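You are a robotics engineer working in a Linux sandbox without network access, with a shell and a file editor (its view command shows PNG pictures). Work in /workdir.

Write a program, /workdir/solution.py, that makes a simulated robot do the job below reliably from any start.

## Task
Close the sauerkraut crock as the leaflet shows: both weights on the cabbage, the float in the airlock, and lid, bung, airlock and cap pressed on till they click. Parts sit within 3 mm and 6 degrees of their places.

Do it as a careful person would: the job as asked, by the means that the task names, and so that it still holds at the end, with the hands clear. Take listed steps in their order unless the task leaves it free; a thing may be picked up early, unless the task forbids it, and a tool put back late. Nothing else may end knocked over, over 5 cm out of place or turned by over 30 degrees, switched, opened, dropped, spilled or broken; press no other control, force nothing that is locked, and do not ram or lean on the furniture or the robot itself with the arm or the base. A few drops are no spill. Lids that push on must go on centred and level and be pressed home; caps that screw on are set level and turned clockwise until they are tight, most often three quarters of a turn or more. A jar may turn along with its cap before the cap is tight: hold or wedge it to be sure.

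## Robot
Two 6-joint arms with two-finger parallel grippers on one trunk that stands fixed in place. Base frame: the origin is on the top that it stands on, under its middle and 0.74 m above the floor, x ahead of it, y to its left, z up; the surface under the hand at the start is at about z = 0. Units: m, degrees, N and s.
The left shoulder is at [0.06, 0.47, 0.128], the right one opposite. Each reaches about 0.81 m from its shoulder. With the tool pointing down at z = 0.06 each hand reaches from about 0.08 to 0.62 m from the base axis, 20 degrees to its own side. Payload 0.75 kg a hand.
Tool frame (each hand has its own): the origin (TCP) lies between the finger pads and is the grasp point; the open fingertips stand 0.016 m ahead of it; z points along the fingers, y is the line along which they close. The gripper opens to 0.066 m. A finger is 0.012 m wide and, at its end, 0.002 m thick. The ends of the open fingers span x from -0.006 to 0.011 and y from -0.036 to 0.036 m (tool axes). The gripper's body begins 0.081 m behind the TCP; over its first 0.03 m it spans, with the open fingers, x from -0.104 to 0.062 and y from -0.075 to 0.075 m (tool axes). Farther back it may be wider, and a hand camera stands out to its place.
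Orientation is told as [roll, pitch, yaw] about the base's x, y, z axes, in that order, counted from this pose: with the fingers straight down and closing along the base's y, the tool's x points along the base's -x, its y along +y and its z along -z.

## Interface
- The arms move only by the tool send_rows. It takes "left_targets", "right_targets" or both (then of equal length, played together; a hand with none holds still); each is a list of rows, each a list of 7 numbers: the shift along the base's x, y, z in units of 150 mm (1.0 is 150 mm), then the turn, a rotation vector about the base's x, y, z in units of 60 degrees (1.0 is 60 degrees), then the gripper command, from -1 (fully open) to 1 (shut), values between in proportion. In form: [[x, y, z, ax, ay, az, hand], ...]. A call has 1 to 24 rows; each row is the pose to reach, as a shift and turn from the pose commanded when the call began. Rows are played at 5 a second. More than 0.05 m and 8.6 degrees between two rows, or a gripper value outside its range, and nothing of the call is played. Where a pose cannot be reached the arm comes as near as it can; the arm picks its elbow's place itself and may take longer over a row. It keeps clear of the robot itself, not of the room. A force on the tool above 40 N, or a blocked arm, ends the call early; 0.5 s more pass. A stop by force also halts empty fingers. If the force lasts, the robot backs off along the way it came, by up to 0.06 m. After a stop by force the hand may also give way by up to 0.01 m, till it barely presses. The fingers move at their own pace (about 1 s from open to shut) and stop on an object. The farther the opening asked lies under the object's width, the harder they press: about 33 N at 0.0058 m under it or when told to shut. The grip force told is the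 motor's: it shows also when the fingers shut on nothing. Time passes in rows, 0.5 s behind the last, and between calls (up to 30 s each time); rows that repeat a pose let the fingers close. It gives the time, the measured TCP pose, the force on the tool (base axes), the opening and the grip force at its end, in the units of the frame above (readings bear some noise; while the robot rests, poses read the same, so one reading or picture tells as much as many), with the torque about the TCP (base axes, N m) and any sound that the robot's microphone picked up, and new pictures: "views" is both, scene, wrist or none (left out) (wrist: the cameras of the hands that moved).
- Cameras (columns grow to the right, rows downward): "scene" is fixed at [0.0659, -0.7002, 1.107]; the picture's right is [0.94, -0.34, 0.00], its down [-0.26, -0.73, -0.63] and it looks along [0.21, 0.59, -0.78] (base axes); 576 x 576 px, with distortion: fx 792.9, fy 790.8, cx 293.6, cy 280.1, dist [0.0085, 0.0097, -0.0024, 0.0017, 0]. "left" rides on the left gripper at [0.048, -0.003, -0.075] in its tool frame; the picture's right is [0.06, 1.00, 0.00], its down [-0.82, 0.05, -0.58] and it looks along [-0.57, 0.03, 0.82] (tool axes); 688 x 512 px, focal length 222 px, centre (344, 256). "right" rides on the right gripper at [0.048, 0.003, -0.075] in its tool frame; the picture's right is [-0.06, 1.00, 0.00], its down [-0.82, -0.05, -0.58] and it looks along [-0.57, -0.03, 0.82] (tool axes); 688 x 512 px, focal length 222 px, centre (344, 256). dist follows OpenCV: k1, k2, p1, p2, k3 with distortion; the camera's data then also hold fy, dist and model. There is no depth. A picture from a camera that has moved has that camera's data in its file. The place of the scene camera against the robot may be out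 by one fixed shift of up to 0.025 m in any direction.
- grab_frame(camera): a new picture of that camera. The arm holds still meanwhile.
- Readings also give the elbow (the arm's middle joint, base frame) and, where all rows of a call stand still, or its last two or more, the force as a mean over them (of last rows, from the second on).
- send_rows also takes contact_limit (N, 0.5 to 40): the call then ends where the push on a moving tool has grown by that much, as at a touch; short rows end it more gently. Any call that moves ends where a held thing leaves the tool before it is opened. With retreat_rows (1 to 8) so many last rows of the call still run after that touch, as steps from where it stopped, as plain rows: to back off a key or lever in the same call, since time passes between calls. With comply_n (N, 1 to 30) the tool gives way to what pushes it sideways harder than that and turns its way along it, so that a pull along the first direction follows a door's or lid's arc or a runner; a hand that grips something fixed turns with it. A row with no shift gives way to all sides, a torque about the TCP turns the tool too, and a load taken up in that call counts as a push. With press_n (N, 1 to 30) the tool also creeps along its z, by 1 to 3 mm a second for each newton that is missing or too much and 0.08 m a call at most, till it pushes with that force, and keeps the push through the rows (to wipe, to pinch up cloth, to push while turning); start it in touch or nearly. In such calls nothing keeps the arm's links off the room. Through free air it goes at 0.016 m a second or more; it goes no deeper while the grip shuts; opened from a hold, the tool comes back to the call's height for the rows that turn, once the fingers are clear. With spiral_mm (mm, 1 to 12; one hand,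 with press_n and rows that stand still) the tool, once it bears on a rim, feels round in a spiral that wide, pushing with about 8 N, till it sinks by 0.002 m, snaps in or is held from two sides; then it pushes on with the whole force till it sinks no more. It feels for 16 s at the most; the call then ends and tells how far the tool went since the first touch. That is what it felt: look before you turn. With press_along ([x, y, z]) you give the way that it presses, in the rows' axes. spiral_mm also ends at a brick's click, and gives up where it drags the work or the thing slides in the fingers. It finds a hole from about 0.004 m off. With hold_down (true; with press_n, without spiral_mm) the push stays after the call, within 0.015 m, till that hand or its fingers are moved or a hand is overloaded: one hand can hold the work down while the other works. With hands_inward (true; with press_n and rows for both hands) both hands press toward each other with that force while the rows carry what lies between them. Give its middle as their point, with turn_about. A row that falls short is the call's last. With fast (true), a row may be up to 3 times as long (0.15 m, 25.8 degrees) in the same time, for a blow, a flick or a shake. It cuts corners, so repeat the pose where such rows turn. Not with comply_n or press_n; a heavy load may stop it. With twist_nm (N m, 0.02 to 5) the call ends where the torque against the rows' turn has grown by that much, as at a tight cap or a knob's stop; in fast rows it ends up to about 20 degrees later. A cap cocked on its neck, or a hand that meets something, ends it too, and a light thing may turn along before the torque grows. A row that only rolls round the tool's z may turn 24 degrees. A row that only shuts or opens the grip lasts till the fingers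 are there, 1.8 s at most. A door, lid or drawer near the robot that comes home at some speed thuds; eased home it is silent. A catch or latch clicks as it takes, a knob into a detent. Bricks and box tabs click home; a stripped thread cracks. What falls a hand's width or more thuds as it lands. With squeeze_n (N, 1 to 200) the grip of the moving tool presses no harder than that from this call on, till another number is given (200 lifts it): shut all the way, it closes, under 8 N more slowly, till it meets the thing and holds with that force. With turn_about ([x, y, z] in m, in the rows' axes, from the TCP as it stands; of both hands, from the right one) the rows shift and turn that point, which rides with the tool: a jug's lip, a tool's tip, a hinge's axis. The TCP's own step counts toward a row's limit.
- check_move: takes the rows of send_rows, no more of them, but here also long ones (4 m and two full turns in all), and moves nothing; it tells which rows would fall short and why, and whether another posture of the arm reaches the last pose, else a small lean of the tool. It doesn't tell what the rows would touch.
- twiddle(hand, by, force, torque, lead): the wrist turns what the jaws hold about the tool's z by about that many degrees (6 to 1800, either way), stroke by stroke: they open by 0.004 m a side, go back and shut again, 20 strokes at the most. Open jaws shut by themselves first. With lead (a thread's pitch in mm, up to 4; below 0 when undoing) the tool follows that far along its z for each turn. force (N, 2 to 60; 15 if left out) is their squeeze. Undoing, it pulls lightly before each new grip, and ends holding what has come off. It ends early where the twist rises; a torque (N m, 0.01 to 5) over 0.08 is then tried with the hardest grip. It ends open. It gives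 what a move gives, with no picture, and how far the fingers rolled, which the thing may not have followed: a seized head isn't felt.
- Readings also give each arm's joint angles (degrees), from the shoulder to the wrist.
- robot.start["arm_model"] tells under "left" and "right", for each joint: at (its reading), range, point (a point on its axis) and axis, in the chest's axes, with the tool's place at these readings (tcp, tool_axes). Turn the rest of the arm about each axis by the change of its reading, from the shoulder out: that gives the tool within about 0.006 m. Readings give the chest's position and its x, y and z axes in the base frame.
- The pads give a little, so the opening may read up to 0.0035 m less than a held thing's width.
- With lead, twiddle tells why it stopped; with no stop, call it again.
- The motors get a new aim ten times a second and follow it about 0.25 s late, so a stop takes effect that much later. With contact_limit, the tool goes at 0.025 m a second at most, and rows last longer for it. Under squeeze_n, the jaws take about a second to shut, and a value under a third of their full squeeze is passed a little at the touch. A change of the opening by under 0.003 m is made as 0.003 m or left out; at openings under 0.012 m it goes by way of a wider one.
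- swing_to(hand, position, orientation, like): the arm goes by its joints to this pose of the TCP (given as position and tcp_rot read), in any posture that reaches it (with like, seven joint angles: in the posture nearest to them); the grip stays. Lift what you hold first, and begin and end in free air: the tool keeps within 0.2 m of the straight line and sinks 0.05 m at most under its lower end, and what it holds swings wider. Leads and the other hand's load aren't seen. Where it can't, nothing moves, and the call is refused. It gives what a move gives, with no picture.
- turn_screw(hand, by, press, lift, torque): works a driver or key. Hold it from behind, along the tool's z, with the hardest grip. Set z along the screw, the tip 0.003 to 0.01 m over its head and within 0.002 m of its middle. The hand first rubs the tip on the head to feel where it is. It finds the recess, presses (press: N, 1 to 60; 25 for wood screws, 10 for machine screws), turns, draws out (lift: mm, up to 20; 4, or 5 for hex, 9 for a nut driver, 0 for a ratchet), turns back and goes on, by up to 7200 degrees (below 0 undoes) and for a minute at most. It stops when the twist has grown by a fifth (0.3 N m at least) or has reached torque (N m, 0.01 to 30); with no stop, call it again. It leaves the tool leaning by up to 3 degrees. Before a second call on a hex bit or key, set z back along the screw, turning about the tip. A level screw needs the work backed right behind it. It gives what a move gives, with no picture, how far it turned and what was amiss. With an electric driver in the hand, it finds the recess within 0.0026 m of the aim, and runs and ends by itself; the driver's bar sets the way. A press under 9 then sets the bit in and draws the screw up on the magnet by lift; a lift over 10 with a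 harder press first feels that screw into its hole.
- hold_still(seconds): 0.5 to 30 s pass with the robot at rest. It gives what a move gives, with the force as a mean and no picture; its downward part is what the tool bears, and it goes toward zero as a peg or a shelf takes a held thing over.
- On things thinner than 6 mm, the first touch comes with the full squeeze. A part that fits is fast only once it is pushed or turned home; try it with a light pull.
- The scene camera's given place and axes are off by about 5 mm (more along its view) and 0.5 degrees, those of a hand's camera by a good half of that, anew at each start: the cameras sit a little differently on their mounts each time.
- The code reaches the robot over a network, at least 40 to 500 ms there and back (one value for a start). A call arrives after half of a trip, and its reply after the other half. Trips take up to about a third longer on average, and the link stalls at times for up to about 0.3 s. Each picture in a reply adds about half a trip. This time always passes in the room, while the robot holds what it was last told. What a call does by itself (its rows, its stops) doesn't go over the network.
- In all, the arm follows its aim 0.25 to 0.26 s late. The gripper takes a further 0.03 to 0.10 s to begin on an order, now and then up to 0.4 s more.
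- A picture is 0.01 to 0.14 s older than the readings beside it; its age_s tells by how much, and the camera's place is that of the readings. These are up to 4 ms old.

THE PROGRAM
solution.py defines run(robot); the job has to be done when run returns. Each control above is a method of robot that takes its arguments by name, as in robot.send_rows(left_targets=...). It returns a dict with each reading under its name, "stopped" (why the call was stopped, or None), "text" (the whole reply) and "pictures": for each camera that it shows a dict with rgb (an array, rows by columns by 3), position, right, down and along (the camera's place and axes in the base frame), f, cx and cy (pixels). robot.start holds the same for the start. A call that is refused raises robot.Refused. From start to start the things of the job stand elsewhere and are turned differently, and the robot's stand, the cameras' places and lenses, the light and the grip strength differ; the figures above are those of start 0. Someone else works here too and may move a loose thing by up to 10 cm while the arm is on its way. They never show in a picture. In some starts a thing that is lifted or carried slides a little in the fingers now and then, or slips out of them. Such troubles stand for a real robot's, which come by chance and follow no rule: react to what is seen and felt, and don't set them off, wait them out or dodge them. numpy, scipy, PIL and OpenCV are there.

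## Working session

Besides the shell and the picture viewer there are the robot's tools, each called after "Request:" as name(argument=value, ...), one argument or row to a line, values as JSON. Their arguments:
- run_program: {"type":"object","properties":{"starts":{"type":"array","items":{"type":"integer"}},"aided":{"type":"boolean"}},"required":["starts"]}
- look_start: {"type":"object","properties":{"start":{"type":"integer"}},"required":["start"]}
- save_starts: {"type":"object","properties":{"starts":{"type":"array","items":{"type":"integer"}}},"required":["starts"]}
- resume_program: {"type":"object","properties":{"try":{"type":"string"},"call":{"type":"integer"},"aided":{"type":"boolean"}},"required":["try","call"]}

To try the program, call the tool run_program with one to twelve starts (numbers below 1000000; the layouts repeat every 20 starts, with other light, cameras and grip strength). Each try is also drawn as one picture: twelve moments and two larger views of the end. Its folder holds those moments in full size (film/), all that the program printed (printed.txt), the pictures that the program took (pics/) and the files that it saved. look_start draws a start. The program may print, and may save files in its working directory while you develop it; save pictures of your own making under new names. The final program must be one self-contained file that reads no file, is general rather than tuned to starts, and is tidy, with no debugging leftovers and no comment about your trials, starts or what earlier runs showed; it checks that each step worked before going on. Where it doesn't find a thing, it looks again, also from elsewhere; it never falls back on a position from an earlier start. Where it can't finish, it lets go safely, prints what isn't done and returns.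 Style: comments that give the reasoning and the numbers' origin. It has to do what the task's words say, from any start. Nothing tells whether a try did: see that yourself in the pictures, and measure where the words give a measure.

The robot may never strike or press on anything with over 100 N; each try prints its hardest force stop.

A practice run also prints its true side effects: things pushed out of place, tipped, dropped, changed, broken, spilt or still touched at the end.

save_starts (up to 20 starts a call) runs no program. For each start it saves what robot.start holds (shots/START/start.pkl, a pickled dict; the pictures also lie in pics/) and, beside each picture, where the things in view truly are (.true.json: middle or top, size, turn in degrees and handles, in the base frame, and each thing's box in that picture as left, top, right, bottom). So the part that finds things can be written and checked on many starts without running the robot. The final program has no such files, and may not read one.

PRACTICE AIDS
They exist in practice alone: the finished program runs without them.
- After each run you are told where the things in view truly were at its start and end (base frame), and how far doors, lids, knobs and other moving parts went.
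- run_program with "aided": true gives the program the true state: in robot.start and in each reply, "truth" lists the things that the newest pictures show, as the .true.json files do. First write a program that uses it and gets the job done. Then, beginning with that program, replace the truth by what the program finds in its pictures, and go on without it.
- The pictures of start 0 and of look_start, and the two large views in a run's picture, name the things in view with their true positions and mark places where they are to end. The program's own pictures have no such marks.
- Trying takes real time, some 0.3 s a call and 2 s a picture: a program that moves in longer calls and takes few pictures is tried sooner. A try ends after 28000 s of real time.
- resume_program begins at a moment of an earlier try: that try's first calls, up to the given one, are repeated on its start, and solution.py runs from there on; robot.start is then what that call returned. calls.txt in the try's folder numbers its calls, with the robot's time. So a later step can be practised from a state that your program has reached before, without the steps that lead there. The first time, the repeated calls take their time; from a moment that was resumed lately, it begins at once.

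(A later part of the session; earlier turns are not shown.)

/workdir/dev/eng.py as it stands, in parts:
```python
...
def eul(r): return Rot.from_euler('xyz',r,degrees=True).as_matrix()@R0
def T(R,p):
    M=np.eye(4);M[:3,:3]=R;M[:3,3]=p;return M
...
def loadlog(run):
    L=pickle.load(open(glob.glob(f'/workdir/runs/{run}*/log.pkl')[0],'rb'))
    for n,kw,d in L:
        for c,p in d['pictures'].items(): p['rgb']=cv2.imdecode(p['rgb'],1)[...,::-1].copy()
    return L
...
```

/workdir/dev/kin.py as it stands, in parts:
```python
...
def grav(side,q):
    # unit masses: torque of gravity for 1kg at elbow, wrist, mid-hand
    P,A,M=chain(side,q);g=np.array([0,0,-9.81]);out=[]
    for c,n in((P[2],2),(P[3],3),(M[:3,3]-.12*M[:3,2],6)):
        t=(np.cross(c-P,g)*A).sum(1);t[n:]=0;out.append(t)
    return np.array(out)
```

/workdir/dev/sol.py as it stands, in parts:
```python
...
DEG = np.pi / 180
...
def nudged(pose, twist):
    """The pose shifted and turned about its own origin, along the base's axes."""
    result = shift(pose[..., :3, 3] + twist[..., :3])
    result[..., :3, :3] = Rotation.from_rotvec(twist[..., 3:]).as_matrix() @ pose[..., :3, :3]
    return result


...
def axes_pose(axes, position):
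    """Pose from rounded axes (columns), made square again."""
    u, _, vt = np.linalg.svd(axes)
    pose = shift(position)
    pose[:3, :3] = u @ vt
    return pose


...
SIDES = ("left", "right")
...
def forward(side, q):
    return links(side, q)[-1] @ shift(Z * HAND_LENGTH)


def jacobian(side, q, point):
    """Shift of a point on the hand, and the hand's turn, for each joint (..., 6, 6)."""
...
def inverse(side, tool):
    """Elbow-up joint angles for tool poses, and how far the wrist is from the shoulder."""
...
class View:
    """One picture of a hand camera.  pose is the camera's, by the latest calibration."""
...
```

```bash
cd /workdir/dev; cat xlib.py xlib2.py e2.py; echo ------; cat eng.py | head -60; echo -----; cat mont.py; cat t1.py; cat c2.py; cat kin.py
```

```text
import pickle, numpy as np, cv2
from scipy.spatial.transform import Rotation as Rot
R0=np.diag([-1.,1,-1])
LOG=[]
def rv(v): return Rot.from_rotvec(v).as_matrix()
def logr(R): return Rot.from_matrix(R).as_rotvec()
def eul(r): return Rot.from_euler('xyz',r,degrees=True).as_matrix()@R0
def toolR(yaw,tilt,roll=0):
    """yaw: heading of -x tool; tilt: outward lean about closing axis"""
    return rv([0,0,np.radians(yaw)])@rv([0,-np.radians(tilt),0])@R0@rv([0,0,np.radians(roll)])
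CAM=np.array([0.048,0,-0.075]); ALONG=np.array([-0.5745,0,0.8185])
class X:
    def __init__(s,robot):
        s.r=robot; s.last=robot.start; s.g={'left':-1,'right':-1}; s.n=0
        s.rec('start',{},robot.start)
    def rec(s,name,kw,rep):
        d={k:v for k,v in rep.items() if k!='pictures'}
        d['pictures']={c:dict(p) for c,p in rep.get('pictures',{}).items()}
        for c,p in d['pictures'].items(): p['rgb']=cv2.imencode('.png',np.ascontiguousarray(p['rgb'][...,::-1]))[1]
        LOG.append((name,kw,d)); s.last=rep if 'left_position' in rep else s.last
    def call(s,name,**kw):
        rep=getattr(s.r,name)(**kw); s.rec(name,kw,rep); return rep
    def save(s): pickle.dump(LOG,open('log.pkl','wb'))
    def pose(s,side): return np.array(s.last[side+'_position']),eul(s.last[side+'_tcp_rot'])
    def rel(s,side,dp,dr=(0,0,0),g=None,step=0.04,astep=7,hold=0,**kw):
        dp=np.array(dp,float);dr=np.array(dr,float)
        if g is not None: s.g[side]=g
        n=int(max(1,np.ceil(np.linalg.norm(dp)/step),np.ceil(np.degrees(np.linalg.norm(dr))/astep)))
        m=24-hold
        if n>m:
            s.rel(side,dp*m/n,dr*m/n,step=step*1.001,astep=astep*1.001,**kw); return s.rel(side,dp*(1-m/n),dr*(1-m/n),step=step,astep=astep,hold=hold,**kw)
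        rows=[[*map(float,dp*i/n/0.15),*map(float,dr*i/n/np.radians(60)),float(s.g[side])] for i in range(1,n+1)]
        rows+=[rows[-1]]*hold
        kw.setdefault('views','none')
        rep=s.call('send_rows',**{side+'_targets':rows},**kw)
        if rep['stopped']: print('STOP',rep['stopped'])
        return rep
    def go(s,side,p,R,it=2,**kw):
        for i in range(it):
            p0,Rm=s.pose(side)
            rep=s.rel(side,np.array(p)-p0,logr(R@Rm.T),**kw)
            p0,Rm=s.pose(side)
            print(side,'go',i,np.round(p,3),'err mm',np.round((p0-p)*1e3,1),'deg',np.round(np.degrees(logr(Rm@R.T)),1),'F',rep[side+'_force'],'t',rep['time_s'])
        return rep
    def look(s,side,target,dist,yaw,tilt,roll=0,it=1):
        R=toolR(yaw,tilt,roll); cam=np.array(target)-dist*R@ALONG
        s.go(side,cam-R@CAM,R,it=it)
        return s.call('grab_frame',camera=side)
def thing(rep,name,k=0): return [t for t in rep['truth'] if t['name']==name][k]
SG={'left':-1,'right':1}
def T(R,p):
    M=np.eye(4);M[:3,:3]=R;M[:3,3]=p;return M
def ap(M,P): return P@M[:3,:3].T+M[:3,3]
def Rz(a): c,s=np.cos(a),np.sin(a);return np.array([[c,-s,0],[s,c,0],[0,0,1]])
def Ry(a): c,s=np.cos(a),np.sin(a);return np.array([[c,0,s],[0,1,0],[-s,0,c]])
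def shoulder(side): return np.array([.06,-.47*SG[side],.128])
def getq(d,side):
    q=np.radians(np.delete(d[side+'_joint angles'],2));q[[0,3,5]]*=SG[side];return q
def chain(side,q):
    S=shoulder(side);R1=Rz(q[0]);R2=R1@Ry(q[1]);E=S+R2@[.0595,0,.3];R3=R2@Ry(q[2]);W=E+R3[:,2]*.3
    R4=R3@Rz(q[3]);R5=R4@Ry(q[4]);R6=R5@Rz(q[5]);P=W+R6[:,2]*.1998
    return np.array([S,S,E,W,W,W]),np.array([R1[:,2],R1[:,1],R1[:,1],R3[:,2],R4[:,1],R5[:,2]]),T(R6,P)
def fk(side,q): return chain(side,q)[2]
L1=np.hypot(.0595,.3);A1=np.arctan2(.0595,.3)
LO=np.radians([-170,-35,2,-170,12,-170]);HI=np.radians([170,67,170,170,122,170])
def ik(side,M):
    w=M[:3,3]-.1998*M[:3,2]-shoulder(side);r=np.hypot(*w[:2]);d=np.linalg.norm(w)
    if d>.595 or d<.15: return None
    a=np.arctan2(r,w[2])-np.arccos((L1**2+d*d-.09)/(2*L1*d));b=np.pi-np.arccos((L1**2+.09-d*d)/(2*L1*.3))
    q=np.array([np.arctan2(w[1],w[0]),a-A1,b+A1,0,0,0]);R=(Rz(q[0])@Ry(q[1]+q[2])).T@M[:3,:3]
    q[3:]=np.arctan2(R[1,2],R[0,2]),np.arccos(np.clip(R[2,2],-1,1)),np.arctan2(R[2,1],-R[2,0])
    q[5]=(q[5]+np.pi)%(2*np.pi)-np.pi
    return q if (q>LO).all() and (q<HI).all() else None
def spheres(side,q,g=.066):
    P,A,M=chain(side,q);H=[]
    for s in(-1,1): H+=[(.002,s*(g/2+.002),.012,.007),(.002,s*(g/2+.006),-.005,.01),(0,s*(g/2+.012),-.03,.017),(0,s*(g/2+.018),-.06,.024),(0,s*.05,-.1,.03)]
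    H+=[(0,0,-.1,.035),(-.08,0,-.1,.035),(-.045,0,-.12,.025),(.05,0,-.088,.018),(0,0,-.15,.04),(0,0,-.2,.045)]
    H=np.array(H);t=np.linspace(0,1,6)[:,None]
    return np.vstack([ap(M,H[:,:3]),P[2]+t*(P[3]-P[2])]),np.r_[H[:,3],np.full(6,.045)]
def clear(side,q,truth):
    C,r=spheres(side,q);d=[C[:,2]-r,.56-C[:,1]-r+.03,np.hypot(C[:,0]+.2*C[:,2],C[:,1])-.05-r]
    for t in truth:
        c=np.array(t['centre']);h=np.array(t['size'])/2
        if t['tilt']>45: h=h[[2,1,0]]
        l=abs((C-c)@Rz(np.radians(t['yaw'])))
        if 'crock'==t['name'][-5:] or 'lid' in t['name']: e=np.c_[np.hypot(l[:,0],l[:,1])-h[0],l[:,2]-h[2]]
        else: e=l-h
        d.append(np.linalg.norm(np.maximum(e,0),axis=1)-r)
    return np.min(d)
def jrows(side,q0,q1,g):
    for n in range(1,80):
        Ms=[fk(side,q0+(q1-q0)*i/n) for i in range(n+1)]
        if all(np.linalg.norm(a[:3,3]-b[:3,3])<.045 and np.linalg.norm(logr(a[:3,:3]@b[:3,:3].T))<.14 for a,b in zip(Ms,Ms[1:])): break
    out=[]
    for k in range(0,n,20):
        B=Ms[k];out.append([[*map(float,(m[:3,3]-B[:3,3])/.15),*map(float,logr(m[:3,:3]@B[:3,:3].T)/(np.pi/3)),float(g)] for m in Ms[k+1:k+21]])
    return out
def jgo(x,side,q1,**kw):
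    for rows in jrows(side,getq(x.last,side),q1,x.g[side]):
        rep=x.call('send_rows',**{side+'_targets':rows},views='none',**kw)
        if rep['stopped']: print('STOP',rep['stopped']);break
def pathok(side,q0,q1,truth,m=.025): return all(clear(side,q0+(q1-q0)*t,truth)>m for t in np.linspace(0,1,25))
def run(robot):
    x=X(robot);rng=np.random.default_rng(1);truth=robot.start['truth']
    try:
        home={s:ik(s,T(toolR(-SG[s]*0,0),(0.3,-.42*SG[s],.27))) for s in SG}
        for s in SG: jgo(x,s,home[s])
        x.call('grab_frame',camera='scene')
        # fingers at several openings
        for g in(-1,-.33,-.09,.3,.64,1,-1):
            x.g['right']=g
            x.rel('left',(0,0,0),g=g,hold=6);x.rel('right',(0,0,0),hold=6)
            x.call('grab_frame',camera='left');x.call('grab_frame',camera='right')
            print(g,x.last['left_finger_gap'],x.last['right_finger_gap'],x.last['left_grasp_force'])
        # hand seen from the other hand
        jgo(x,'right',ik('right',T(toolR(70,50),(0.27,-.08,.27))))
        for yaw,g in((-60,-1),(-20,-1),(25,-1),(70,-1),(70,1),(-110,-1)):
            x.g['left']=g
            jgo(x,'left',ik('left',T(toolR(yaw,0),(0.32,.13,.25))));x.rel('left',(0,0,0),hold=4)
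            x.call('grab_frame',camera='right');x.call('grab_frame',camera='scene')
        x.g['left']=-1
        for s in SG: jgo(x,s,home[s])
        # small steps
        jgo(x,'left',ik('left',T(toolR(-50,20),(0.3,.1,.22))))
        for ax in range(3):
            for k in [1]*5+[-1]*10+[1]*5:
                x.rel('left',np.eye(3)[ax]*.002*k)
        x.call('hold_still',seconds=3)
        jgo(x,'left',home['left'])
        c=np.array(thing(robot.start,'sauerkraut crock')['centre'])
        for side in SG:
            n=0
            for it in range(20000):
                S=shoulder(side);p=np.array([rng.uniform(.1,.5),-SG[side]*rng.uniform(-.1,.35),rng.uniform(.05,.28)])
                head=np.degrees(np.arctan2(p[1]-S[1],p[0]-S[0]))
                R=toolR(head+rng.uniform(-40,40),rng.uniform(-10,55),rng.uniform(-90,90)*(n%2))
                M=T(R,p);q=ik(side,M)
                if q is None: continue
                cam=p+R@CAM;d=c-cam
                if np.dot(d,R@ALONG)/np.linalg.norm(d)<.85 or np.linalg.norm(d)>.36 or abs(np.dot(d,R[:,1]))/np.linalg.norm(d)>.3: continue
                if not pathok(side,getq(x.last,side),q,truth): continue
                jgo(x,side,q);x.call('grab_frame',camera=side);n+=1
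                if n>=30: break
            q=getq(x.last,side);up=q.copy();up[1]-=.35
            if not pathok(side,q,home[side],truth): jgo(x,side,up)
            jgo(x,side,home[side])
    finally:
        x.save()
------
import pickle, glob, json, numpy as np, cv2
from scipy.spatial.transform import Rotation as Rot
from scipy.optimize import least_squares
from scipy.ndimage import gaussian_filter1d
np.set_printoptions(precision=4,suppress=True,linewidth=170)
R0=np.diag([-1.,1,-1])
def rv(v): return Rot.from_rotvec(v).as_matrix()
def logr(R): return Rot.from_matrix(R).as_rotvec()
def eul(r): return Rot.from_euler('xyz',r,degrees=True).as_matrix()@R0
def T(R,p):
    M=np.eye(4);M[:3,:3]=R;M[:3,3]=p;return M
inv=np.linalg.inv
def ap(M,P): return P@M[:3,:3].T+M[:3,3]
def loadlog(run):
    L=pickle.load(open(glob.glob(f'/workdir/runs/{run}*/log.pkl')[0],'rb'))
    for n,kw,d in L:
        for c,p in d['pictures'].items(): p['rgb']=cv2.imdecode(p['rgb'],1)[...,::-1].copy()
    return L
class View:
    def __init__(s,p):
        s.rgb=p['rgb'];s.img=p['rgb'].astype(np.float32);s.f=p['f'];s.fy=p.get('fy',p['f']);s.c=np.array([p['cx'],p['cy']])-0.5
        R=np.array([p['right'],p['down'],p['along']]).T;u,_,vt=np.linalg.svd(R);s.pose=T(u@vt,p['position'])
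        s.dist=p.get('dist')
        s.dark=cv2.dilate((cv2.GaussianBlur(s.img,(0,0),1).max(2)<55).astype(np.uint8),np.ones((7,7)))
    def proj(s,Pc):
        x=Pc[...,:2]/np.maximum(Pc[...,2:],1e-3)
        if s.dist is not None:
            k1,k2,p1,p2,k3=s.dist;r2=np.minimum((x**2).sum(-1,keepdims=True),4);a,b=x[...,:1],x[...,1:]
            x=x*(1+k1*r2+k2*r2**2)+np.concatenate([2*p1*a*b+p2*(r2+2*a*a),p1*(r2+2*b*b)+2*p2*a*b],-1)
        return x*[s.f,s.fy]+s.c
def circ(r,z,n,a0=0,a1=2*np.pi,c=(0,0)):
    a=a0+(np.arange(n)+.5)*(a1-a0)/n
    return np.c_[c[0]+r*np.cos(a),c[1]+r*np.sin(a),np.full(n,z)],np.c_[-np.sin(a),np.cos(a),0*a]
def line(a,b,n):
    a,b=np.array(a,float),np.array(b,float);t=(np.arange(n)[:,None]+.5)/n
    return a+t*(b-a),np.tile((b-a)/np.linalg.norm(b-a),(n,1))
def sil(r,z0,z1,eye,n):
    d=np.hypot(*eye[:2]);a=np.arctan2(eye[1],eye[0]);b=np.arccos(min(r/d,1))
    return [line([r*np.cos(a+s*b),r*np.sin(a+s*b),z0],[r*np.cos(a+s*b),r*np.sin(a+s*b),z1],n) for s in(-1,1)]
D=dict(cR=.078,cH=.135,cr=.064,cl=.125,cb=.075,cz=.09,
 lR=.078,lH=.036,l1=.02,l0=.008,lc=.021,lh=.013,lp=.063,
 bR=.018,bH=.026,b0=.014,bp=.0125,bh=.0055,
 fR=.0115,fH=.036,kR=.022,kH=.016,
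 uR=.0185,uH=.077,u0=.022,us=.005,ui=.0165,
 wR=.062,wc=.002,wt=.015,wH=.031,wl=.023,ww=.006,wy=.027)
def model(name,d,eye):
    """edges, inside"""
    def rev(solids,circles,cyl):
        E=[circ(r,z,int(24+r*900)) for r,z in circles]
        for r,z0,z1 in cyl: E+=sil(r,z0,z1,eye,int(3+(z1-z0)*200))
        def ins(P,m=3e-4):
            r=np.hypot(P[...,0],P[...,1]);z=P[...,2]
            return np.any([(r>a+m*(a>0)-1e-9)&(r<b-m)&(z>z0+m)&(z<z1-m) for a,b,z0,z1 in solids],0)
        return E,ins
    g=type('o',(),d)
    if name=='sauerkraut crock':
        return rev([(g.cr,g.cR,g.cl,g.cH),(g.cr,g.cb,0,g.cl+.001),(0,g.cr+.001,0,g.cz)],[(g.cR,g.cH),(g.cr,g.cH),(g.cR,g.cl),(g.cr,g.cz)],[(g.cb,0.02,.11)])
    if name=='crock lid':
        return rev([(g.lh,g.lR,g.l0,g.l1),(g.lh,g.lc,0,g.lH),(g.lh,g.lp,0,g.l1)],[(g.lR,g.l1),(g.lR,g.l0),(g.lc,g.lH),(g.lh,g.lH),(g.lc,g.l1)],[(g.lc,g.l1,g.lH)])
    if name=='rubber bung':
-----
import sys,cv2,numpy as np,glob
def mont(ims,cols,labels=None):
    h=max(i.shape[0] for i in ims);w=max(i.shape[1] for i in ims)
    out=np.zeros((h*((len(ims)+cols-1)//cols),w*cols,3),np.uint8)
    for k,im in enumerate(ims):
        y,x=h*(k//cols),w*(k%cols); out[y:y+im.shape[0],x:x+im.shape[1]]=im
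        if labels: cv2.putText(out,str(labels[k]),(x+4,y+16),0,0.5,(0,255,255),1,cv2.LINE_AA)
    return out
if __name__=='__main__':
    # run ids cols scale [x0 y0 x1 y1]
    run=glob.glob(f'/workdir/runs/{sys.argv[1]}*')[0]; ids=sys.argv[2].split(','); cols=int(sys.argv[3]); sc=float(sys.argv[4])
    ims=[]
    for i in ids:
        f=sorted(glob.glob(f'{run}/pics/{i}*.png'))[0]; im=cv2.imread(f)
        if 'scene' not in f: im=im[::-1,::-1]
        if len(sys.argv)>5:
            x0,y0,x1,y1=map(int,sys.argv[5:9]); im=im[y0:y1,x0:x1]
        ims.append(cv2.resize(im,None,fx=sc,fy=sc,interpolation=cv2.INTER_CUBIC if sc>1 else cv2.INTER_AREA))
    cv2.imwrite('/workdir/tmp/m.png',mont(ims,cols,ids))
from sol import *
import pickle,json,time
np.set_printoptions(precision=2,suppress=True,linewidth=200)
NM={CROCK:'sauerkraut crock',WEIGHT:'crock weight',LID:'crock lid',BUNG:'rubber bung',CUP:'airlock cup',FLOAT:'airlock float',CAP:'airlock cap'}
A=[]
for s in range(20):
    d=pickle.load(open(f'../shots/{s}/start.pkl','rb'))
    for side in SIDES:
        v=View(side,d['pictures'][side],d[side+'_finger_gap'])
        r=fit(v,Fingers(v.gap),v.tool,belief(v.tool,v.tool,4*MM,.3*DEG),None,slide=22)
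        r=fit(v,Fingers(v.gap),r.pose,belief(r.pose,r.pose,4*MM,.3*DEG),None)
        m=to_twist(inv(r.pose)@v.tool);A.append(np.r_[m[:3]*1e3,m[3:]/DEG,r.support])
        print(s,side,A[-1],np.sqrt(np.diag(inv(r.information+belief(v.tool,v.tool,4*MM,.3*DEG))))[:3]*1e3) if s in(4,13) or r.support<.85 else 0
print(np.mean(A,0),np.std(A,0))
from kin import *
import multiprocessing as mp
cv2.setNumThreads(1)
def views():
    out=[]
    for run in('003','004'):
        L=loadlog(run)
        for i,(n,kw,d) in enumerate(L):
            if 'left_position' in d: last=d
            if n!='grab_frame' or kw['camera']=='scene' or i<(22 if run=='003' else 100): continue
            out.append(dict(run=run,i=i,side=kw['camera'],pic=d['pictures'][kw['camera']],truth=d['truth'],last={k:v for k,v in last.items() if k!='pictures'}))
    for s in range(20):
        d=pickle.load(open(f'../shots/{s}/start.pkl','rb'))
        for side in SG: out.append(dict(run=f's{s}',i=0,side=side,pic=d['pictures'][side],truth=json.load(open(f'../shots/{s}/pics/000_{side}.true.json'))['things'],last={k:v for k,v in d.items() if k!='pictures'}))
    return out
FREE='cr cl cb cz l1 l0 lc lh b0 bp bh u0 us wR wc wt wl ww wy cR lR bR fR kR uR cH lH bH fH kH wH'.split()
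def work(a):
    w,d=a;v=View(w['pic']);objs=objs_of(w['truth'],d)
    C,m,s=fitcam(v,objs,d,w.get('C'),(10,8,6,4,3,2) if 'C' not in w else (3,2))
    m=match(v,C,objs,d,2.5);r=resid(v,C,objs,d,m);J=[]
    for k in range(6): J.append((resid(v,bump(C,np.eye(6)[k]*1e-5),objs,d,m)-r)/1e-5)
    for j,(n,p) in enumerate(objs):
        for k in(0,1,5):
            o=list(objs);o[j]=(n,T(rv(np.eye(6)[k,3:]*1e-5)@p[:3,:3],p[:3,3]+np.eye(6)[k,:3]*1e-5));J.append((resid(v,C,o,d,m)-r)/1e-5*(1 if k<2 or n in('crock weight','airlock cup') else 0))
    for k in FREE:
        d2=dict(d);d2[k]+=1e-7;o=objs_of(w['truth'],d2);r2=resid(v,C,o,d2,m);J.append(np.clip((r2-r)/1e-7,-1e4,1e4))
    J=np.array(J).T;W=1/(1+(r/.5)**2)/.5**2
    return C,J.T@(J*W[:,None]),J.T@(W*r),len(objs),np.median(abs(r)),len(r)
if __name__=='__main__':
    V=views();d=dict(D);d['cR']+=1e-5;d['lR']+=1e-5
    for it in range(3):
        with mp.Pool(2) as p: R=p.map(work,[(w,d) for w in V])
        nf=len(FREE);H=np.eye(nf)/.002**2;g=np.zeros(nf)
        for k in 'cH lH bH fH kH wH'.split(): j=FREE.index(k);H[j,j]+=1/.00003**2
        for k in 'cR lR'.split(): j=FREE.index(k);H[j,j]+=1/.00003**2
        for w,(C,h,b,no,med,n) in zip(V,R):
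            w.update(C=C,H=h,b=b,med=med,n=n);k=6+3*no
            P=np.diag(np.r_[[1/.01**2]*3,[1/.05**2]*3,[1/.0003**2,1/.0003**2,1/.005**2]*no]);A=inv(h[:k,:k]+P)
            w['cov']=A[:6,:6];w['dx']=-(A@b[:k])[:6]
            H+=h[k:,k:]-h[k:,:k]@A@h[:k,k:];g+=b[k:]-h[k:,:k]@A@b[:k]
        dx=-np.linalg.solve(H,g)
        for k,x in zip(FREE,dx): d[k]+=x
        print(it,np.median([w['med'] for w in V]),{k:round(float(d[k])*1e3,1) for k in FREE},flush=True)
    pickle.dump((V,d),open('/workdir/tmp/c2.pkl','wb'))
from eng import *
SG={'left':-1,'right':1}
def Rz(a): c,s=np.cos(a),np.sin(a);return np.array([[c,-s,0],[s,c,0],[0,0,1]])
def Ry(a): c,s=np.cos(a),np.sin(a);return np.array([[c,0,s],[0,1,0],[-s,0,c]])
def shoulder(side): return np.array([.06,-.47*SG[side],.128])
def getq(d,side):
    q=np.radians(np.delete(d[side+'_joint angles'],2));q[[0,3,5]]*=SG[side];return q
def chain(side,q):
    S=shoulder(side);R1=Rz(q[0]);R2=R1@Ry(q[1]);E=S+R2@[.0595,0,.3];R3=R2@Ry(q[2]);W=E+R3[:,2]*.3
    R4=R3@Rz(q[3]);R5=R4@Ry(q[4]);R6=R5@Rz(q[5]);P=W+R6[:,2]*.1998
    return np.array([S,S,E,W,W,W]),np.array([R1[:,2],R1[:,1],R1[:,1],R3[:,2],R4[:,1],R5[:,2]]),T(R6,P)
def fk(side,q): return chain(side,q)[2]
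def jac(side,q):
    P,A,M=chain(side,q);return np.vstack([np.cross(A,M[:3,3]-P).T,A.T])
L1=np.hypot(.0595,.3);A1=np.arctan2(.0595,.3)
def ik(side,M,near=None):
    w=M[:3,3]-.1998*M[:3,2]-shoulder(side);r=np.hypot(*w[:2]);d=np.linalg.norm(w)
    if d>L1+.3: return None
    a=np.arctan2(r,w[2])-np.arccos((L1**2+d*d-.09)/(2*L1*d));b=np.pi-np.arccos((L1**2+.09-d*d)/(2*L1*.3))
    q=np.array([np.arctan2(w[1],w[0]),a-A1,b+A1,0,0,0]);R=(Rz(q[0])@Ry(q[1]+q[2])).T@M[:3,:3]
    q[3:]=np.arctan2(R[1,2],R[0,2]),np.arccos(np.clip(R[2,2],-1,1)),np.arctan2(R[2,1],-R[2,0])
    if near is not None:
        q2=q.copy();q2[3:]=q[3]+np.pi,-q[4],q[5]+np.pi
        w=lambda x:near+(x-near+np.pi)%(2*np.pi)-np.pi
        q=min(w(q),w(q2),key=lambda x:abs(x-near).sum())
    return q
def meas(d,side): return T(eul(d[side+'_tcp_rot']),d[side+'_position'])
def grav(side,q):
    # unit masses: torque of gravity for 1kg at elbow, wrist, mid-hand
    P,A,M=chain(side,q);g=np.array([0,0,-9.81]);out=[]
    for c,n in((P[2],2),(P[3],3),(M[:3,3]-.12*M[:3,2],6)):
        t=(np.cross(c-P,g)*A).sum(1);t[n:]=0;out.append(t)
    return np.array(out)
```

View /workdir/start0/pics/000_scene.png

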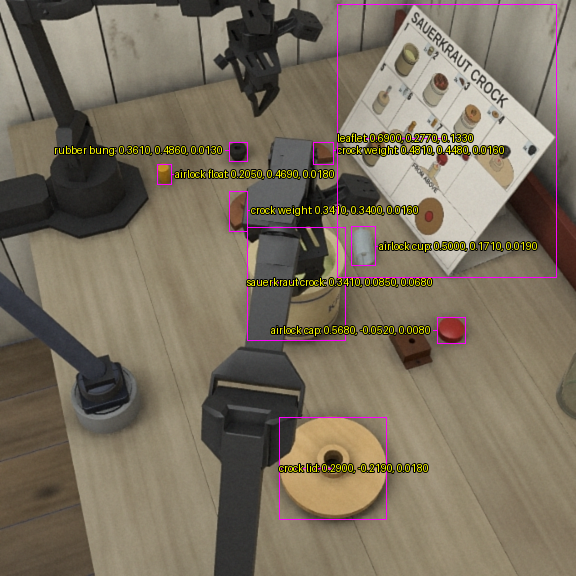

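```bash
cd /workdir/dev; cat > k2.py <<'E'
from sol import *
import eng
np.set_printoptions(precision=2,suppress=True,linewidth=200)
L=eng.loadlog('004')
def rq(d,side):
    q=np.radians(np.delete(d[side+'_joint angles'],2))
    if side=='left': q[[0,3,5]]*=-1
    return q
def rt(d,side): return axes_pose(eng.eul(d[side+'_tcp_rot']),d[side+'_position'])
cmd={s:rt(L[0][2],s) for s in SIDES}; prev={s:rq(L[0][2],s) for s in SIDES}
rows=[]
for i,(n,kw,d) in enumerate(L[1:],1):
    for s in SIDES:
        if n=='send_rows' and s+'_targets' in kw:
            r=np.array(kw[s+'_targets'][-1]); cmd[s]=nudged(cmd[s],np.r_[r[:3]*.15,r[3:6]*np.pi/3])
            if d['stopped']: cmd[s]=rt(d,s); print('stop',i)
        if 'left_position' in d and (s+'_targets' in kw or n=='hold_still'):
            qc=inverse(s,cmd[s])[0]; q=rq(d,s); q2=inverse(s,rt(d,s))[0]
            rows.append((i,s,n,d['time_s'],qc,q,q-prev[s],q2,d[s+'_force'])); prev[s]=q
        if n=='grab_frame' and kw['camera']==s:
            p=d['pictures'][s]; v=View(s,p,.066); rows.append((i,s,n,d['taken'] if not isinstance(d['taken'],dict) else 0,inverse(s,cmd[s])[0],v.q,v.q-prev[s],v.q,0))
for r in rows:
    if 55<r[0]<82 or 116<r[0]<135: print(r[0],r[1][0],r[2][:4],r[3],'lag',(r[4]-r[5])/DEG,'moved',r[6]/DEG,r[8])
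for s in SIDES:
    A=[r for r in rows if r[1]==s and r[2]=='send_rows' and r[0]>120]
    lag=np.array([r[4]-r[5] for r in A])/DEG; mv=np.array([r[6] for r in A])/DEG
    for j in range(6):
        print(s,j,'+',lag[mv[:,j]>3,j].mean().round(2),lag[mv[:,j]>3,j].std().round(2),'-',lag[mv[:,j]<-3,j].mean().round(2),lag[mv[:,j]<-3,j].std().round(2))
    print(np.std([r[5]-r[7] for r in A],0)/DEG)
print(L[5][2]['text'])
E
python3 k2.py
```

```text
56 r grab  lag [ 0.51 -0.13  0.16 -1.89 -0.96  1.84] moved [ 0.1   0.3   0.22  0.09 -0.19 -0.11] 0
58 l send 76.7 lag [-0.3  -0.55  1.71  0.84 -1.12 -1.03] moved [ 38.4 -36.1  37.1   1.2  -3.  -69. ] [3.1, -1.7, 3.3]
59 r send 80.0 lag [ 0.21 -0.32 -0.08 -1.06 -0.33  1.06] moved [-44.4  -7.8  -6.5 -18.1  62.9  35. ] [0.4, -0.6, -4.2]
60 l send 82.5 lag [-1.    0.82 -1.1   1.51 -0.19 -1.22] moved [-44.2  21.9  -8.6   1.5 -33.1   2.8] [-3.3, 5.2, -2.2]
61 l send 83.3 lag [-0.73  0.72 -1.04  1.41  0.04 -1.13] moved [ 0.   0.3 -0.3  0.  -0.2  0.2] [-4.3, 4.7, -2.9]
62 l send 84.2 lag [-0.47  0.82 -1.19  1.32  0.07 -0.94] moved [ 0.   0.1 -0.1  0.   0.   0.1] [-4.4, 5.5, -2.8]
63 l send 85.0 lag [-0.51  0.62 -0.94  1.42  0.11 -1.06] moved [ 0.3  0.4 -0.5 -0.2  0.   0.4] [-4.1, 5.3, -2.6]
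64 l send 85.9 lag [-0.35  0.72 -0.99  1.32  0.14 -0.97] moved [ 0.1  0.1 -0.2  0.   0.   0.2] [-5.0, 5.4, -4.0]
65 l send 86.8 lag [-0.29  0.72 -1.05  1.33 -0.02 -0.89] moved [ 0.2  0.2 -0.2 -0.1  0.2  0.2] [-5.4, 5.5, -2.8]
66 l send 87.6 lag [-0.55  0.52 -0.69  1.42 -0.06 -1.17] moved [ 0.   0.  -0.1  0.   0.   0. ] [-2.6, 3.9, -2.1]
67 l send 88.5 lag [-0.81  0.32 -0.44  1.52 -0.09 -1.46] moved [0. 0. 0. 0. 0. 0.] [0.9, -0.1, -0.3]
68 l send 89.3 lag [-0.97  0.12 -0.19  1.52 -0.13 -1.54] moved [-0.1  0.   0.   0.1  0.  -0.2] [2.1, -1.3, -0.6]
69 l send 90.2 lag [-1.03 -0.08  0.06  1.51 -0.16 -1.53] moved [-0.2  0.   0.   0.1  0.  -0.3] [3.0, -3.1, 1.8]
70 l send 91.1 lag [-1.   -0.18  0.1   1.51 -0.19 -1.62] moved [-0.3 -0.1  0.2  0.1  0.  -0.2] [4.1, -5.2, 2.0]
71 l send 92.0 lag [-0.96 -0.38  0.15  1.51 -0.21 -1.52] moved [-0.3  0.   0.2  0.1  0.  -0.4] [4.9, -6.3, 2.3]
72 l send 92.8 lag [-0.93 -0.47  0.18  1.51 -0.24 -1.61] moved [-0.3 -0.1  0.2  0.1  0.  -0.2] [4.4, -6.4, 2.2]
73 l send 93.7 lag [-0.99 -0.36  0.02  1.51 -0.26 -1.6 ] moved [-0.2 -0.3  0.4  0.1  0.  -0.3] [5.5, -6.5, 2.3]
74 l send 94.6 lag [-0.96 -0.35  0.06  1.51 -0.19 -1.5 ] moved [-0.3 -0.2  0.2  0.1 -0.1 -0.4] [4.3, -6.0, 2.3]
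75 l send 95.5 lag [-0.83 -0.34  0.29  1.51 -0.21 -1.4 ] moved [-0.4 -0.2  0.   0.1  0.  -0.4] [4.0, -6.8, 1.5]
76 l send 96.3 lag [-0.56 -0.15 -0.04  1.31 -0.19 -1.1 ] moved [0.  0.  0.1 0.1 0.  0. ] [3.1, -5.3, 1.0]
77 l send 97.2 lag [-0.29  0.04 -0.28  1.31 -0.16 -0.8 ] moved [ 0.   0.   0.  -0.1  0.   0. ] [1.5, -2.5, 0.0]
78 l send 98.0 lag [-0.33  0.23 -0.52  1.31 -0.14 -0.91] moved [ 0.3  0.   0.  -0.1  0.   0.4] [-0.6, -0.4, -0.9]
79 l send 98.9 lag [-0.26  0.42 -0.65  1.31 -0.11 -0.82] moved [ 0.2  0.  -0.1 -0.1  0.   0.2] [-2.9, 3.2, -1.7]
80 l send 99.8 lag [-0.2   0.62 -0.9   1.21 -0.09 -0.82] moved [0.2 0.  0.  0.  0.  0.3] [-3.6, 4.9, -3.0]
81 l send 100.6 lag [-0.33  0.3  -0.4   1.26 -0.17 -0.95] moved [ 0.3  0.  -0.1 -0.1  0.   0.3] [-1.5, 1.5, -2.9]
117 l send 132.0 lag [-0.4   0.02 -0.67  1.35 -0.01 -1.12] moved [0.  0.  0.  0.  0.3 0. ] [-0.7, 0.7, -2.0]
118 l send 132.9 lag [-0.4  -0.02 -0.81  1.34  0.07 -1.08] moved [ 0.   0.  -0.2  0.   0.3  0. ] [-1.0, 2.3, -2.6]
119 l send 133.8 lag [-0.4  -0.05 -0.65  1.33 -0.06 -1.05] moved [ 0.   0.  -0.5  0.   0.5  0. ] [-2.3, 2.1, -3.8]
120 l send 134.6 lag [-0.4  -0.08 -0.8   1.31 -0.09 -1.02] moved [ 0.   0.  -0.2  0.   0.4  0. ] [-1.1, 1.4, -4.3]
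121 l hold 138.3 lag [-0.4   0.02 -0.6   1.31 -0.09 -1.02] moved [ 0.  -0.1 -0.2  0.   0.   0. ] [-2.1, 1.0, -2.4]
121 r hold 138.3 lag [ 0.21  0.08  0.42 -0.76 -0.73  0.16] moved [ 0.  -0.4 -0.5 -0.3  0.4  0.9] [0.8, -0.3, -0.1]
122 l send 140.8 lag [-0.33  0.26  0.77  0.53 -0.55 -0.92] moved [ 45.8 -23.6   9.   -2.3  32.5  -2.6] [3.3, -0.7, 3.4]
123 l send 142.8 lag [-0.4   0.64 -0.43  0.34 -0.4  -0.51] moved [-52.9  11.5  -1.5  -0.8  -7.9 -25.2] [-2.1, 4.8, -3.0]
124 l grab  lag [-0.21  0.49 -0.27  0.33 -0.3  -0.29] moved [-0.2   0.15 -0.16  0.02 -0.1  -0.22] 0
125 l send 146.6 lag [-0.23 -0.14  1.81  0.47 -3.29 -0.05] moved [ 26.3   7.4   3.8  -6.  -25.6 136.1] [0.9, -1.0, 3.4]
126 l grab  lag [-0.16 -0.25  1.86  0.56 -3.32 -0.02] moved [-0.07  0.11 -0.06 -0.1   0.02 -0.03] 0
127 l send 149.9 lag [-0.2   0.9  -1.13  0.58  0.08 -0.9 ] moved [ -35.4    7.    -4.1   12.9    3.4 -134. ] [-0.7, 6.4, -1.9]
128 l grab  lag [-0.1   0.79 -0.97  0.49  0.12 -0.64] moved [-0.1   0.11 -0.16  0.09 -0.05 -0.26] 0
129 l send 151.9 lag [-0.14 -0.37  0.7   1.1  -1.23 -0.77] moved [  9.6 -14.4  12.1  -7.5  -7.8  48.7] [1.7, -5.3, 1.1]
130 l grab  lag [-0.05 -0.39  0.76  1.05 -1.07 -0.71] moved [-0.09  0.02 -0.07  0.06 -0.16 -0.06] 0
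131 l send 153.6 lag [-0.16  0.64 -1.09  1.09 -0.24 -0.65] moved [  2.7  38.7 -55.    1.1  35.7  -2.9] [-5.0, 8.7, -3.3]
132 l grab  lag [-0.1   0.29 -0.47  1.1  -0.51 -0.61] moved [-0.06  0.34 -0.62 -0.01  0.27 -0.04] 0
133 l send 156.7 lag [-0.32 -1.1   2.07 -0.11 -3.62  0.66] moved [ 25.2 -35.3  53.6 -27.  -38.5  90.4] [4.5, -4.6, 1.2]
134 l grab  lag [-0.27 -1.17  1.99 -0.09 -3.37  0.54] moved [-0.05  0.06  0.08 -0.02 -0.25  0.12] 0
left 0 + -0.33 0.25 - -0.56 0.38
left 1 + 0.32 0.76 - -0.16 0.59
left 2 + 0.72 0.6 - -0.02 0.98
left 3 + 1.52 1.43 - 0.77 0.78
left 4 + -1.04 0.9 - -1.18 1.08
left 5 + -0.59 1.35 - -1.33 0.93
[0.04 0.05 0.06 0.06 0.06 0.07]
right 0 + 0.43 0.3 - 0.36 0.29
right 1 + 0.38 0.32 - -0.39 0.38
right 2 + 0.29 0.48 - -0.9 0.63
right 3 + -0.78 0.88 - -1.28 1.23
right 4 + -0.04 0.66 - -0.9 0.97
right 5 + 1.06 1.16 - 0.63 0.64
[0.04 0.04 0.06 0.07 0.05 0.08]
time_s: 8.8
left_position: [0.3004, 0.418, 0.2748]
left_tcp_rot: [-0.7, 0.3, 0.3]
left_force: [2.9, 0.1, 2.0]
left_mean force: [3.18, -1.51, 2.35]
left_torque: [0.06, 0.04, 0.05]
left_finger_gap: 0.066
left_grasp_force: 0.2
left_joint angles: [11.6, -20.7, 0.0, 102.1, 0.7, 98.7, 11.9]
left_elbow: [0.0109, 0.4801, 0.4299]
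right_position: [0.301, -0.4177, 0.2722]
right_tcp_rot: [0.6, 0.2, -0.2]
right_force: [3.6, 1.6, 2.3]
right_mean force: [4.17, 2.01, 2.81]
right_torque: [-0.09, -0.02, -0.07]
right_finger_gap: 0.066
right_grasp_force: 0.1
right_joint angles: [11.8, -20.6, 0.0, 102.6, 0.6, 98.2, 12.0]
right_elbow: [0.011, -0.48, 0.43]
right joints allow a turn about the tool's z of: [160.0, -180.0]
chest position: [-0.0, -0.0, 0.1279]
chest axes: [[1.0, 0.0, 0.0], [0.0, 1.0, 0.0], [0.0, 0.0, 1.0]]
```

```bash
cd /workdir/dev; cat > k3.py <<'E'
from sol import *
import eng
from scipy.optimize import least_squares
np.set_printoptions(precision=2,suppress=True,linewidth=200)
L=eng.loadlog('004')
def rq(d,side):
    q=np.radians(np.delete(d[side+'_joint angles'],2))
    if side=='left': q[[0,3,5]]*=-1
    return q
def rt(d,side): return axes_pose(eng.eul(d[side+'_tcp_rot']),d[side+'_position'])
for s in SIDES:
    cmd=rt(L[0][2],s);prev=rq(L[0][2],s);R=[]
    for i,(n,kw,d) in enumerate(L[1:],1):
        if n=='send_rows' and s+'_targets' in kw:
            r=np.array(kw[s+'_targets'][-1]); cmd=nudged(cmd,np.r_[r[:3]*.15,r[3:6]*np.pi/3])
            q=rq(d,s);tau=jacobian(s,q,forward(s,q)[:3,3]).T@np.r_[d[s+'_force'],d[s+'_torque']]
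            R.append((cmd,q,tau,q-prev,i));prev=q
    C=np.array([r[0] for r in R]);Q=np.array([r[1] for r in R]);TAU=np.array([r[2] for r in R]);MV=np.array([r[3] for r in R])
    def lag(x):
        c=C.copy();c[:,:3,3]+=x[:3];c[:,:3,:3]=c[:,:3,:3]@Rotation.from_rotvec(x[3:6]).as_matrix()
        return inverse(s,c)[0]-Q
    def res(x): return ((lag(x)+TAU*x[6:12])/DEG).ravel()
    o=least_squares(res,np.r_[np.zeros(6),np.full(6,.01)],loss='soft_l1',f_scale=.2);x=o.x
    print(s,'offset mm',x[:3]*1e3,'deg',x[3:6]/DEG,'kp',1/x[6:],'rms',res(x).reshape(-1,6).std(0))
    l=lag(x)/DEG
    for j in range(6):
        p,m=MV[:,j]>3*DEG,MV[:,j]<-3*DEG
        print(j,'lag +',l[p,j].mean().round(2),l[p,j].std().round(2),'-',l[m,j].mean().round(2),l[m,j].std().round(2),' tau +',TAU[p,j].mean().round(2),TAU[p,j].std().round(2),'-',TAU[m,j].mean().round(2),TAU[m,j].std().round(2))
    if s=='left':
        for k in range(len(R)):
            if 120<R[k][4]<150: print(R[k][4],'lag',l[k],'tau',TAU[k],'mv',MV[k]/DEG)
E
python3 k3.py
```

```text
left offset mm [-0.13  0.28  5.91] deg [ 1.08 -0.55  0.01] kp [ 105.95  277.61  203.35 -142.75 -652.01   12.01] rms [0.29 0.46 0.39 0.35 0.32 0.35]
0 lag + 0.34 0.26 - -0.18 0.15  tau + -0.09 0.29 - 0.2 0.35
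1 lag + 0.06 0.27 - -0.7 0.28  tau + 0.36 0.63 - 0.13 0.47
2 lag + 0.25 0.27 - -1.03 0.38  tau + -1.62 0.33 - 2.14 0.53
3 lag + 0.19 0.57 - -0.36 0.67  tau + 0.08 0.17 - -0.06 0.18
4 lag + -0.13 0.26 - -0.67 0.28  tau + 0.52 1.06 - -0.42 0.97
5 lag + 0.55 0.41 - -0.28 0.66  tau + -0.07 0.02 - 0.06 0.03
122 lag [ 0.49 -0.11 -0.08 -0.43 -0.13 -0.21] tau [-0.06 -0.39 -1.58  0.03 -0.74  0.06] mv [ 45.8 -23.7   8.8  -2.3  32.5  -2.6]
123 lag [-0.06 -0.14 -0.76 -0.18 -0.39 -0.17] tau [-0.05  0.45  2.03  0.09  1.11  0.07] mv [-52.9  11.5  -1.5  -0.8  -7.9 -25.2]
125 lag [ 0.04  0.24  0.04  0.04 -0.73  0.29] tau [-0.01 -1.17 -1.4  -0.1  -0.33 -0.04] mv [ 26.3   7.4   3.8  -6.  -25.6 136.1]
127 lag [ 0.12 -0.07 -0.97 -0.1  -0.23 -0.24] tau [0.5  0.58 2.29 0.14 1.27 0.05] mv [ -35.4    7.    -4.1   12.9    3.4 -134. ]
129 lag [ 0.65 -0.82  0.08 -0.55 -0.42  0.82] tau [-0.16 -0.03 -1.71 -0.13 -1.04 -0.07] mv [  9.6 -14.4  12.1  -7.5  -7.8  48.7]
131 lag [ 0.31  0.36 -1.78 -0.07  0.37 -0.29] tau [-0.27  1.05  2.74 -0.14  1.96  0.09] mv [  2.7  38.7 -55.    1.1  35.7  -2.9]
133 lag [ 0.09 -0.8   0.44 -0.23 -1.09  0.59] tau [ 0.15  0.01 -1.9  -0.35 -1.13 -0.06] mv [ 25.2 -35.3  53.6 -27.  -38.5  90.4]
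135 lag [-0.05  0.08 -0.84  0.05 -0.06 -0.21] tau [0.16 0.64 2.35 0.02 1.29 0.1 ] mv [ -29.9   10.7  -19.5   29.1   24.4 -116.4]
137 lag [ 0.13 -0.04 -1.18 -0.08 -0.39  0.39] tau [-0.45  1.07  2.94  0.1   2.1  -0.07] mv [ 16.5  14.4 -25.4 -14.2  -1.5 110. ]
139 lag [-0.38 -0.84  0.39  0.76 -0.66 -1.12] tau [-0.54  0.13 -1.64  0.19 -0.99  0.05] mv [ -22.5  -33.9   49.9   45.5  -31.7 -145. ]
141 lag [ 0.72  0.15 -0.86 -0.54 -0.16  0.67] tau [-0.4   0.43  2.15 -0.29  1.12 -0.05] mv [  7.1   3.7  -2.2 -32.4  24.7  10.3]
143 lag [ 0.71 -0.27  0.15 -1.35 -1.25  1.97] tau [-0.44  0.38 -1.12 -0.17 -0.59 -0.12] mv [  3.4  -5.5  27.7  11.  -56.4  22.7]
145 lag [ 0.34  0.36 -1.18 -0.04  0.14  0.52] tau [ 0.24  0.45  2.07  0.1   1.16 -0.08] mv [  8.8  25.2 -43.3 -12.2  58.9  51. ]
147 lag [-0.2  -0.9   0.4   0.88 -0.95 -1.05] tau [-0.34  0.39 -1.6   0.17 -1.03  0.04] mv [-29.7 -15.3  22.6  27.6 -32.6 -84.9]
149 lag [ 0.32  0.41 -1.18  0.16 -0.27  0.34] tau [ 0.27  0.53  2.14 -0.05  1.06 -0.04] mv [ 33.2   0.4  -3.5 -17.    5.  106.7]
right offset mm [ 0.03 -0.61  3.11] deg [-0.83 -0.23  0.04] kp [-836.83 4113.84  202.42  -77.68 -294.01   13.71] rms [0.3  0.45 0.31 0.38 0.36 0.41]
0 lag + 0.05 0.16 - -0.21 0.28  tau + 0.21 0.35 - 0.0 0.17
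1 lag + 0.07 0.19 - -0.77 0.28  tau + 0.36 0.94 - 0.12 0.47
2 lag + 0.19 0.26 - -1.02 0.42  tau + -1.69 0.41 - 2.3 0.67
3 lag + 0.13 0.48 - -0.16 0.36  tau + 0.12 0.2 - -0.07 0.13
4 lag + 0.03 0.44 - -0.5 0.31  tau + 0.87 1.24 - -0.45 0.87
5 lag + 0.39 0.38 - -0.25 0.34  tau + -0.05 0.04 - 0.07 0.03
```

```bash
cd /workdir/dev; cat > k4.py <<'E'
exec(open('k3.py').read().split("for s in SIDES:")[0])
import kin
for s in SIDES:
    cmd=rt(L[0][2],s);prev=rq(L[0][2],s);R=[]
    for i,(n,kw,d) in enumerate(L[1:],1):
        if n=='send_rows' and s+'_targets' in kw:
            r=np.array(kw[s+'_targets'][-1]); cmd=nudged(cmd,np.r_[r[:3]*.15,r[3:6]*np.pi/3])
            q=rq(d,s)
            R.append((cmd,q,np.r_[d[s+'_force'],d[s+'_torque']],q-prev,i));prev=q
    C=np.array([r[0] for r in R]);Q=np.array([r[1] for r in R]);W=np.array([r[2] for r in R]);MV=np.array([r[3] for r in R])
    J=jacobian(s,Q,forward(s,Q)[:,:3,3]);G=np.array([kin.grav(s,q) for q in Q])
    def lag(x):
        c=C.copy();c[:,:3,3]+=x[:3];c[:,:3,:3]=c[:,:3,:3]@Rotation.from_rotvec(x[3:6]).as_matrix()
        return inverse(s,c)[0]-Q
    for mode in(0,1,2):
        def res(x):
            tau=-lag(x)*x[6:12]+np.einsum('nij,i->nj',G,x[12:15])
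            JT=J.transpose(0,2,1)
            if mode==0: F=(np.linalg.pinv(JT[:,:,:3])@tau[...,None])[...,0];M=(np.linalg.pinv(JT)@tau[...,None])[:,3:,0]
            elif mode==1: F=(np.linalg.pinv(JT)@tau[...,None])[...,0];F,M=F[:,:3],F[:,3:]
            else:
                F=(np.linalg.pinv(JT[:,:,:3])@tau[...,None])[...,0];M=(np.linalg.pinv(JT[:,3:,3:])@(tau-(JT[:,:,:3]@F[...,None])[...,0])[:,3:,None])[...,0]
            return np.c_[F-W[:,:3],(M-W[:,3:])*5].ravel()
        o=least_squares(res,np.r_[0,0,.004,0,0,0,43,265,227,10,37,10,0,0,0],loss='soft_l1',f_scale=1);x=o.x
        print(s,mode,'offset mm',x[:3]*1e3,'deg',x[3:6]/DEG,'kp',x[6:12],'m',x[12:],'rms',res(x).reshape(-1,6).std(0),W.std(0)*[1,1,1,5,5,5])
    print(L[0][2][s+'_joint angles'])
E
python3 k4.py
```

```text
left 0 offset mm [-1.45 -0.28  9.96] deg [ 1.15 -1.08  0.38] kp [ 16.69  28.73  39.7   -9.62 -61.5    3.65] m [ 0.39 -0.35  0.21] rms [2.48 3.57 2.31 1.33 0.91 0.47] [3.03 4.51 2.43 0.35 0.26 0.32]
left 1 offset mm [-0.59  0.81 10.38] deg [ 1.1  -1.11  0.13] kp [ 11.93  51.86  57.63  -7.77 -55.16   4.23] m [ 0.22 -0.17 -0.03] rms [1.81 2.39 1.65 2.11 1.4  0.55] [3.03 4.51 2.43 0.35 0.26 0.32]
left 2 offset mm [-1.25  0.26 10.08] deg [ 1.11 -1.04  0.26] kp [  20.19   69.91  102.82   -8.05 -123.16    4.54] m [ 0.87  0.04 -0.4 ] rms [2.06 2.6  2.23 1.41 1.02 0.48] [3.03 4.51 2.43 0.35 0.26 0.32]
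[52.5, 21.3, 0.0, 54.7, 0.0, 105.2, 52.1]
right 0 offset mm [0.67 1.22 7.85] deg [-0.95 -0.85 -0.18] kp [ 15.12  39.67  25.31 -12.86 -56.4    5.21] m [ 0.27 -0.64  0.44] rms [2.24 3.64 2.6  1.3  1.11 0.61] [3.05 5.15 2.66 0.28 0.23 0.33]
right 1 offset mm [ 0.17 -0.53  4.6 ] deg [-0.65 -0.91  0.11] kp [  6.73  30.74  51.31  -5.22 -20.9    2.58] m [ 0.02 -0.29  0.16] rms [1.53 2.99 1.44 2.57 1.8  0.52] [3.05 5.15 2.66 0.28 0.23 0.33]
right 2 offset mm [-0.89  0.73  6.5 ] deg [-0.98 -0.81 -0.16] kp [ 17.06  70.52  91.84 -14.43 -67.67   5.42] m [ 0.82 -0.89  0.54] rms [1.76 3.01 2.08 1.49 1.19 0.46] [3.05 5.15 2.66 0.28 0.23 0.33]
[49.5, 1.2, 0.0, 82.5, 0.0, 97.4, 49.1]
```

```bash
cd /workdir/dev; cat > k5.py <<'E'
exec(open('k3.py').read().split("for s in SIDES:")[0])
for s in SIDES:
    prev=rq(L[0][2],s);R=[]
    for i,(n,kw,d) in enumerate(L[1:],1):
        if n=='send_rows' and s+'_targets' in kw:
            q=rq(d,s)
            if (abs(q-prev)[:3]>3*DEG).all(): R.append((q,np.r_[d[s+'_force'],d[s+'_torque']],q-prev,i))
            prev=q
    Q=np.array([r[0] for r in R]);W=np.array([r[1] for r in R]);S=np.sign([r[2] for r in R])
    JT=jacobian(s,Q,forward(s,Q)[:,:3,3]).transpose(0,2,1)
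    for name,A in (('pinv6',np.linalg.pinv(JT[:,:,:3])),('3',np.concatenate([inv(JT[:,:3,:3]),np.zeros((len(Q),3,3))],2)),('full',inv(JT)[:,:3])):
        M=(A*-S[:,None]).reshape(-1,6);f=np.linalg.lstsq(M,W[:,:3].ravel())[0]
        print(s,name,len(Q),f,(M@f-W[:,:3].ravel()).reshape(-1,3).std(0))
    for name,A in (('pinv6',np.linalg.pinv(JT[:,:,3:])),('3',np.concatenate([np.zeros((len(Q),3,3)),inv(JT[:,3:,3:])],2)),('full',inv(JT)[:,3:])):
        M=(A*-S[:,None]).reshape(-1,6);f=np.linalg.lstsq(M,W[:,3:].ravel())[0]
        print(s,'T',name,f,(M@f-W[:,3:].ravel()).reshape(-1,3).std(0)*10,W[:,3:].std(0)*10)
E
python3 k5.py
```

```text
left pinv6 28 [ 0.39  0.61  2.45  0.38  0.27 -0.  ] [1.23 1.36 0.99]
left 3 28 [0.18 0.31 1.44 0.   0.   0.  ] [1.29 1.3  1.74]
left full 28 [ 0.17  0.83  0.87 -0.1   0.06  0.02] [0.63 0.7  0.48]
left T pinv6 [ 0.   -0.   -0.06  0.04  0.18  0.13] [0.4  0.32 0.27] [0.65 0.67 0.65]
left T 3 [ 0.   -0.    0.    0.03  0.07  0.04] [0.4  0.4  0.34] [0.65 0.67 0.65]
left T full [-0.02  0.01  0.01  0.03  0.05  0.03] [0.45 0.41 0.41] [0.65 0.67 0.65]
right pinv6 24 [-0.16  0.66  2.56 -0.16 -0.07  0.  ] [1.46 1.87 1.63]
right 3 24 [-0.02  0.42  1.53  0.    0.    0.  ] [1.3  1.37 2.16]
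right full 24 [ 0.05  0.86  0.88 -0.12 -0.09  0.08] [0.73 0.75 0.73]
right T pinv6 [ 0.02 -0.04 -0.05  0.05  0.09  0.14] [0.32 0.25 0.38] [0.59 0.47 0.67]
right T 3 [ 0.   -0.    0.    0.01  0.04  0.03] [0.35 0.42 0.52] [0.59 0.47 0.67]
right T full [-0.01 -0.04  0.   -0.    0.03  0.03] [0.34 0.46 0.51] [0.59 0.47 0.67]
```

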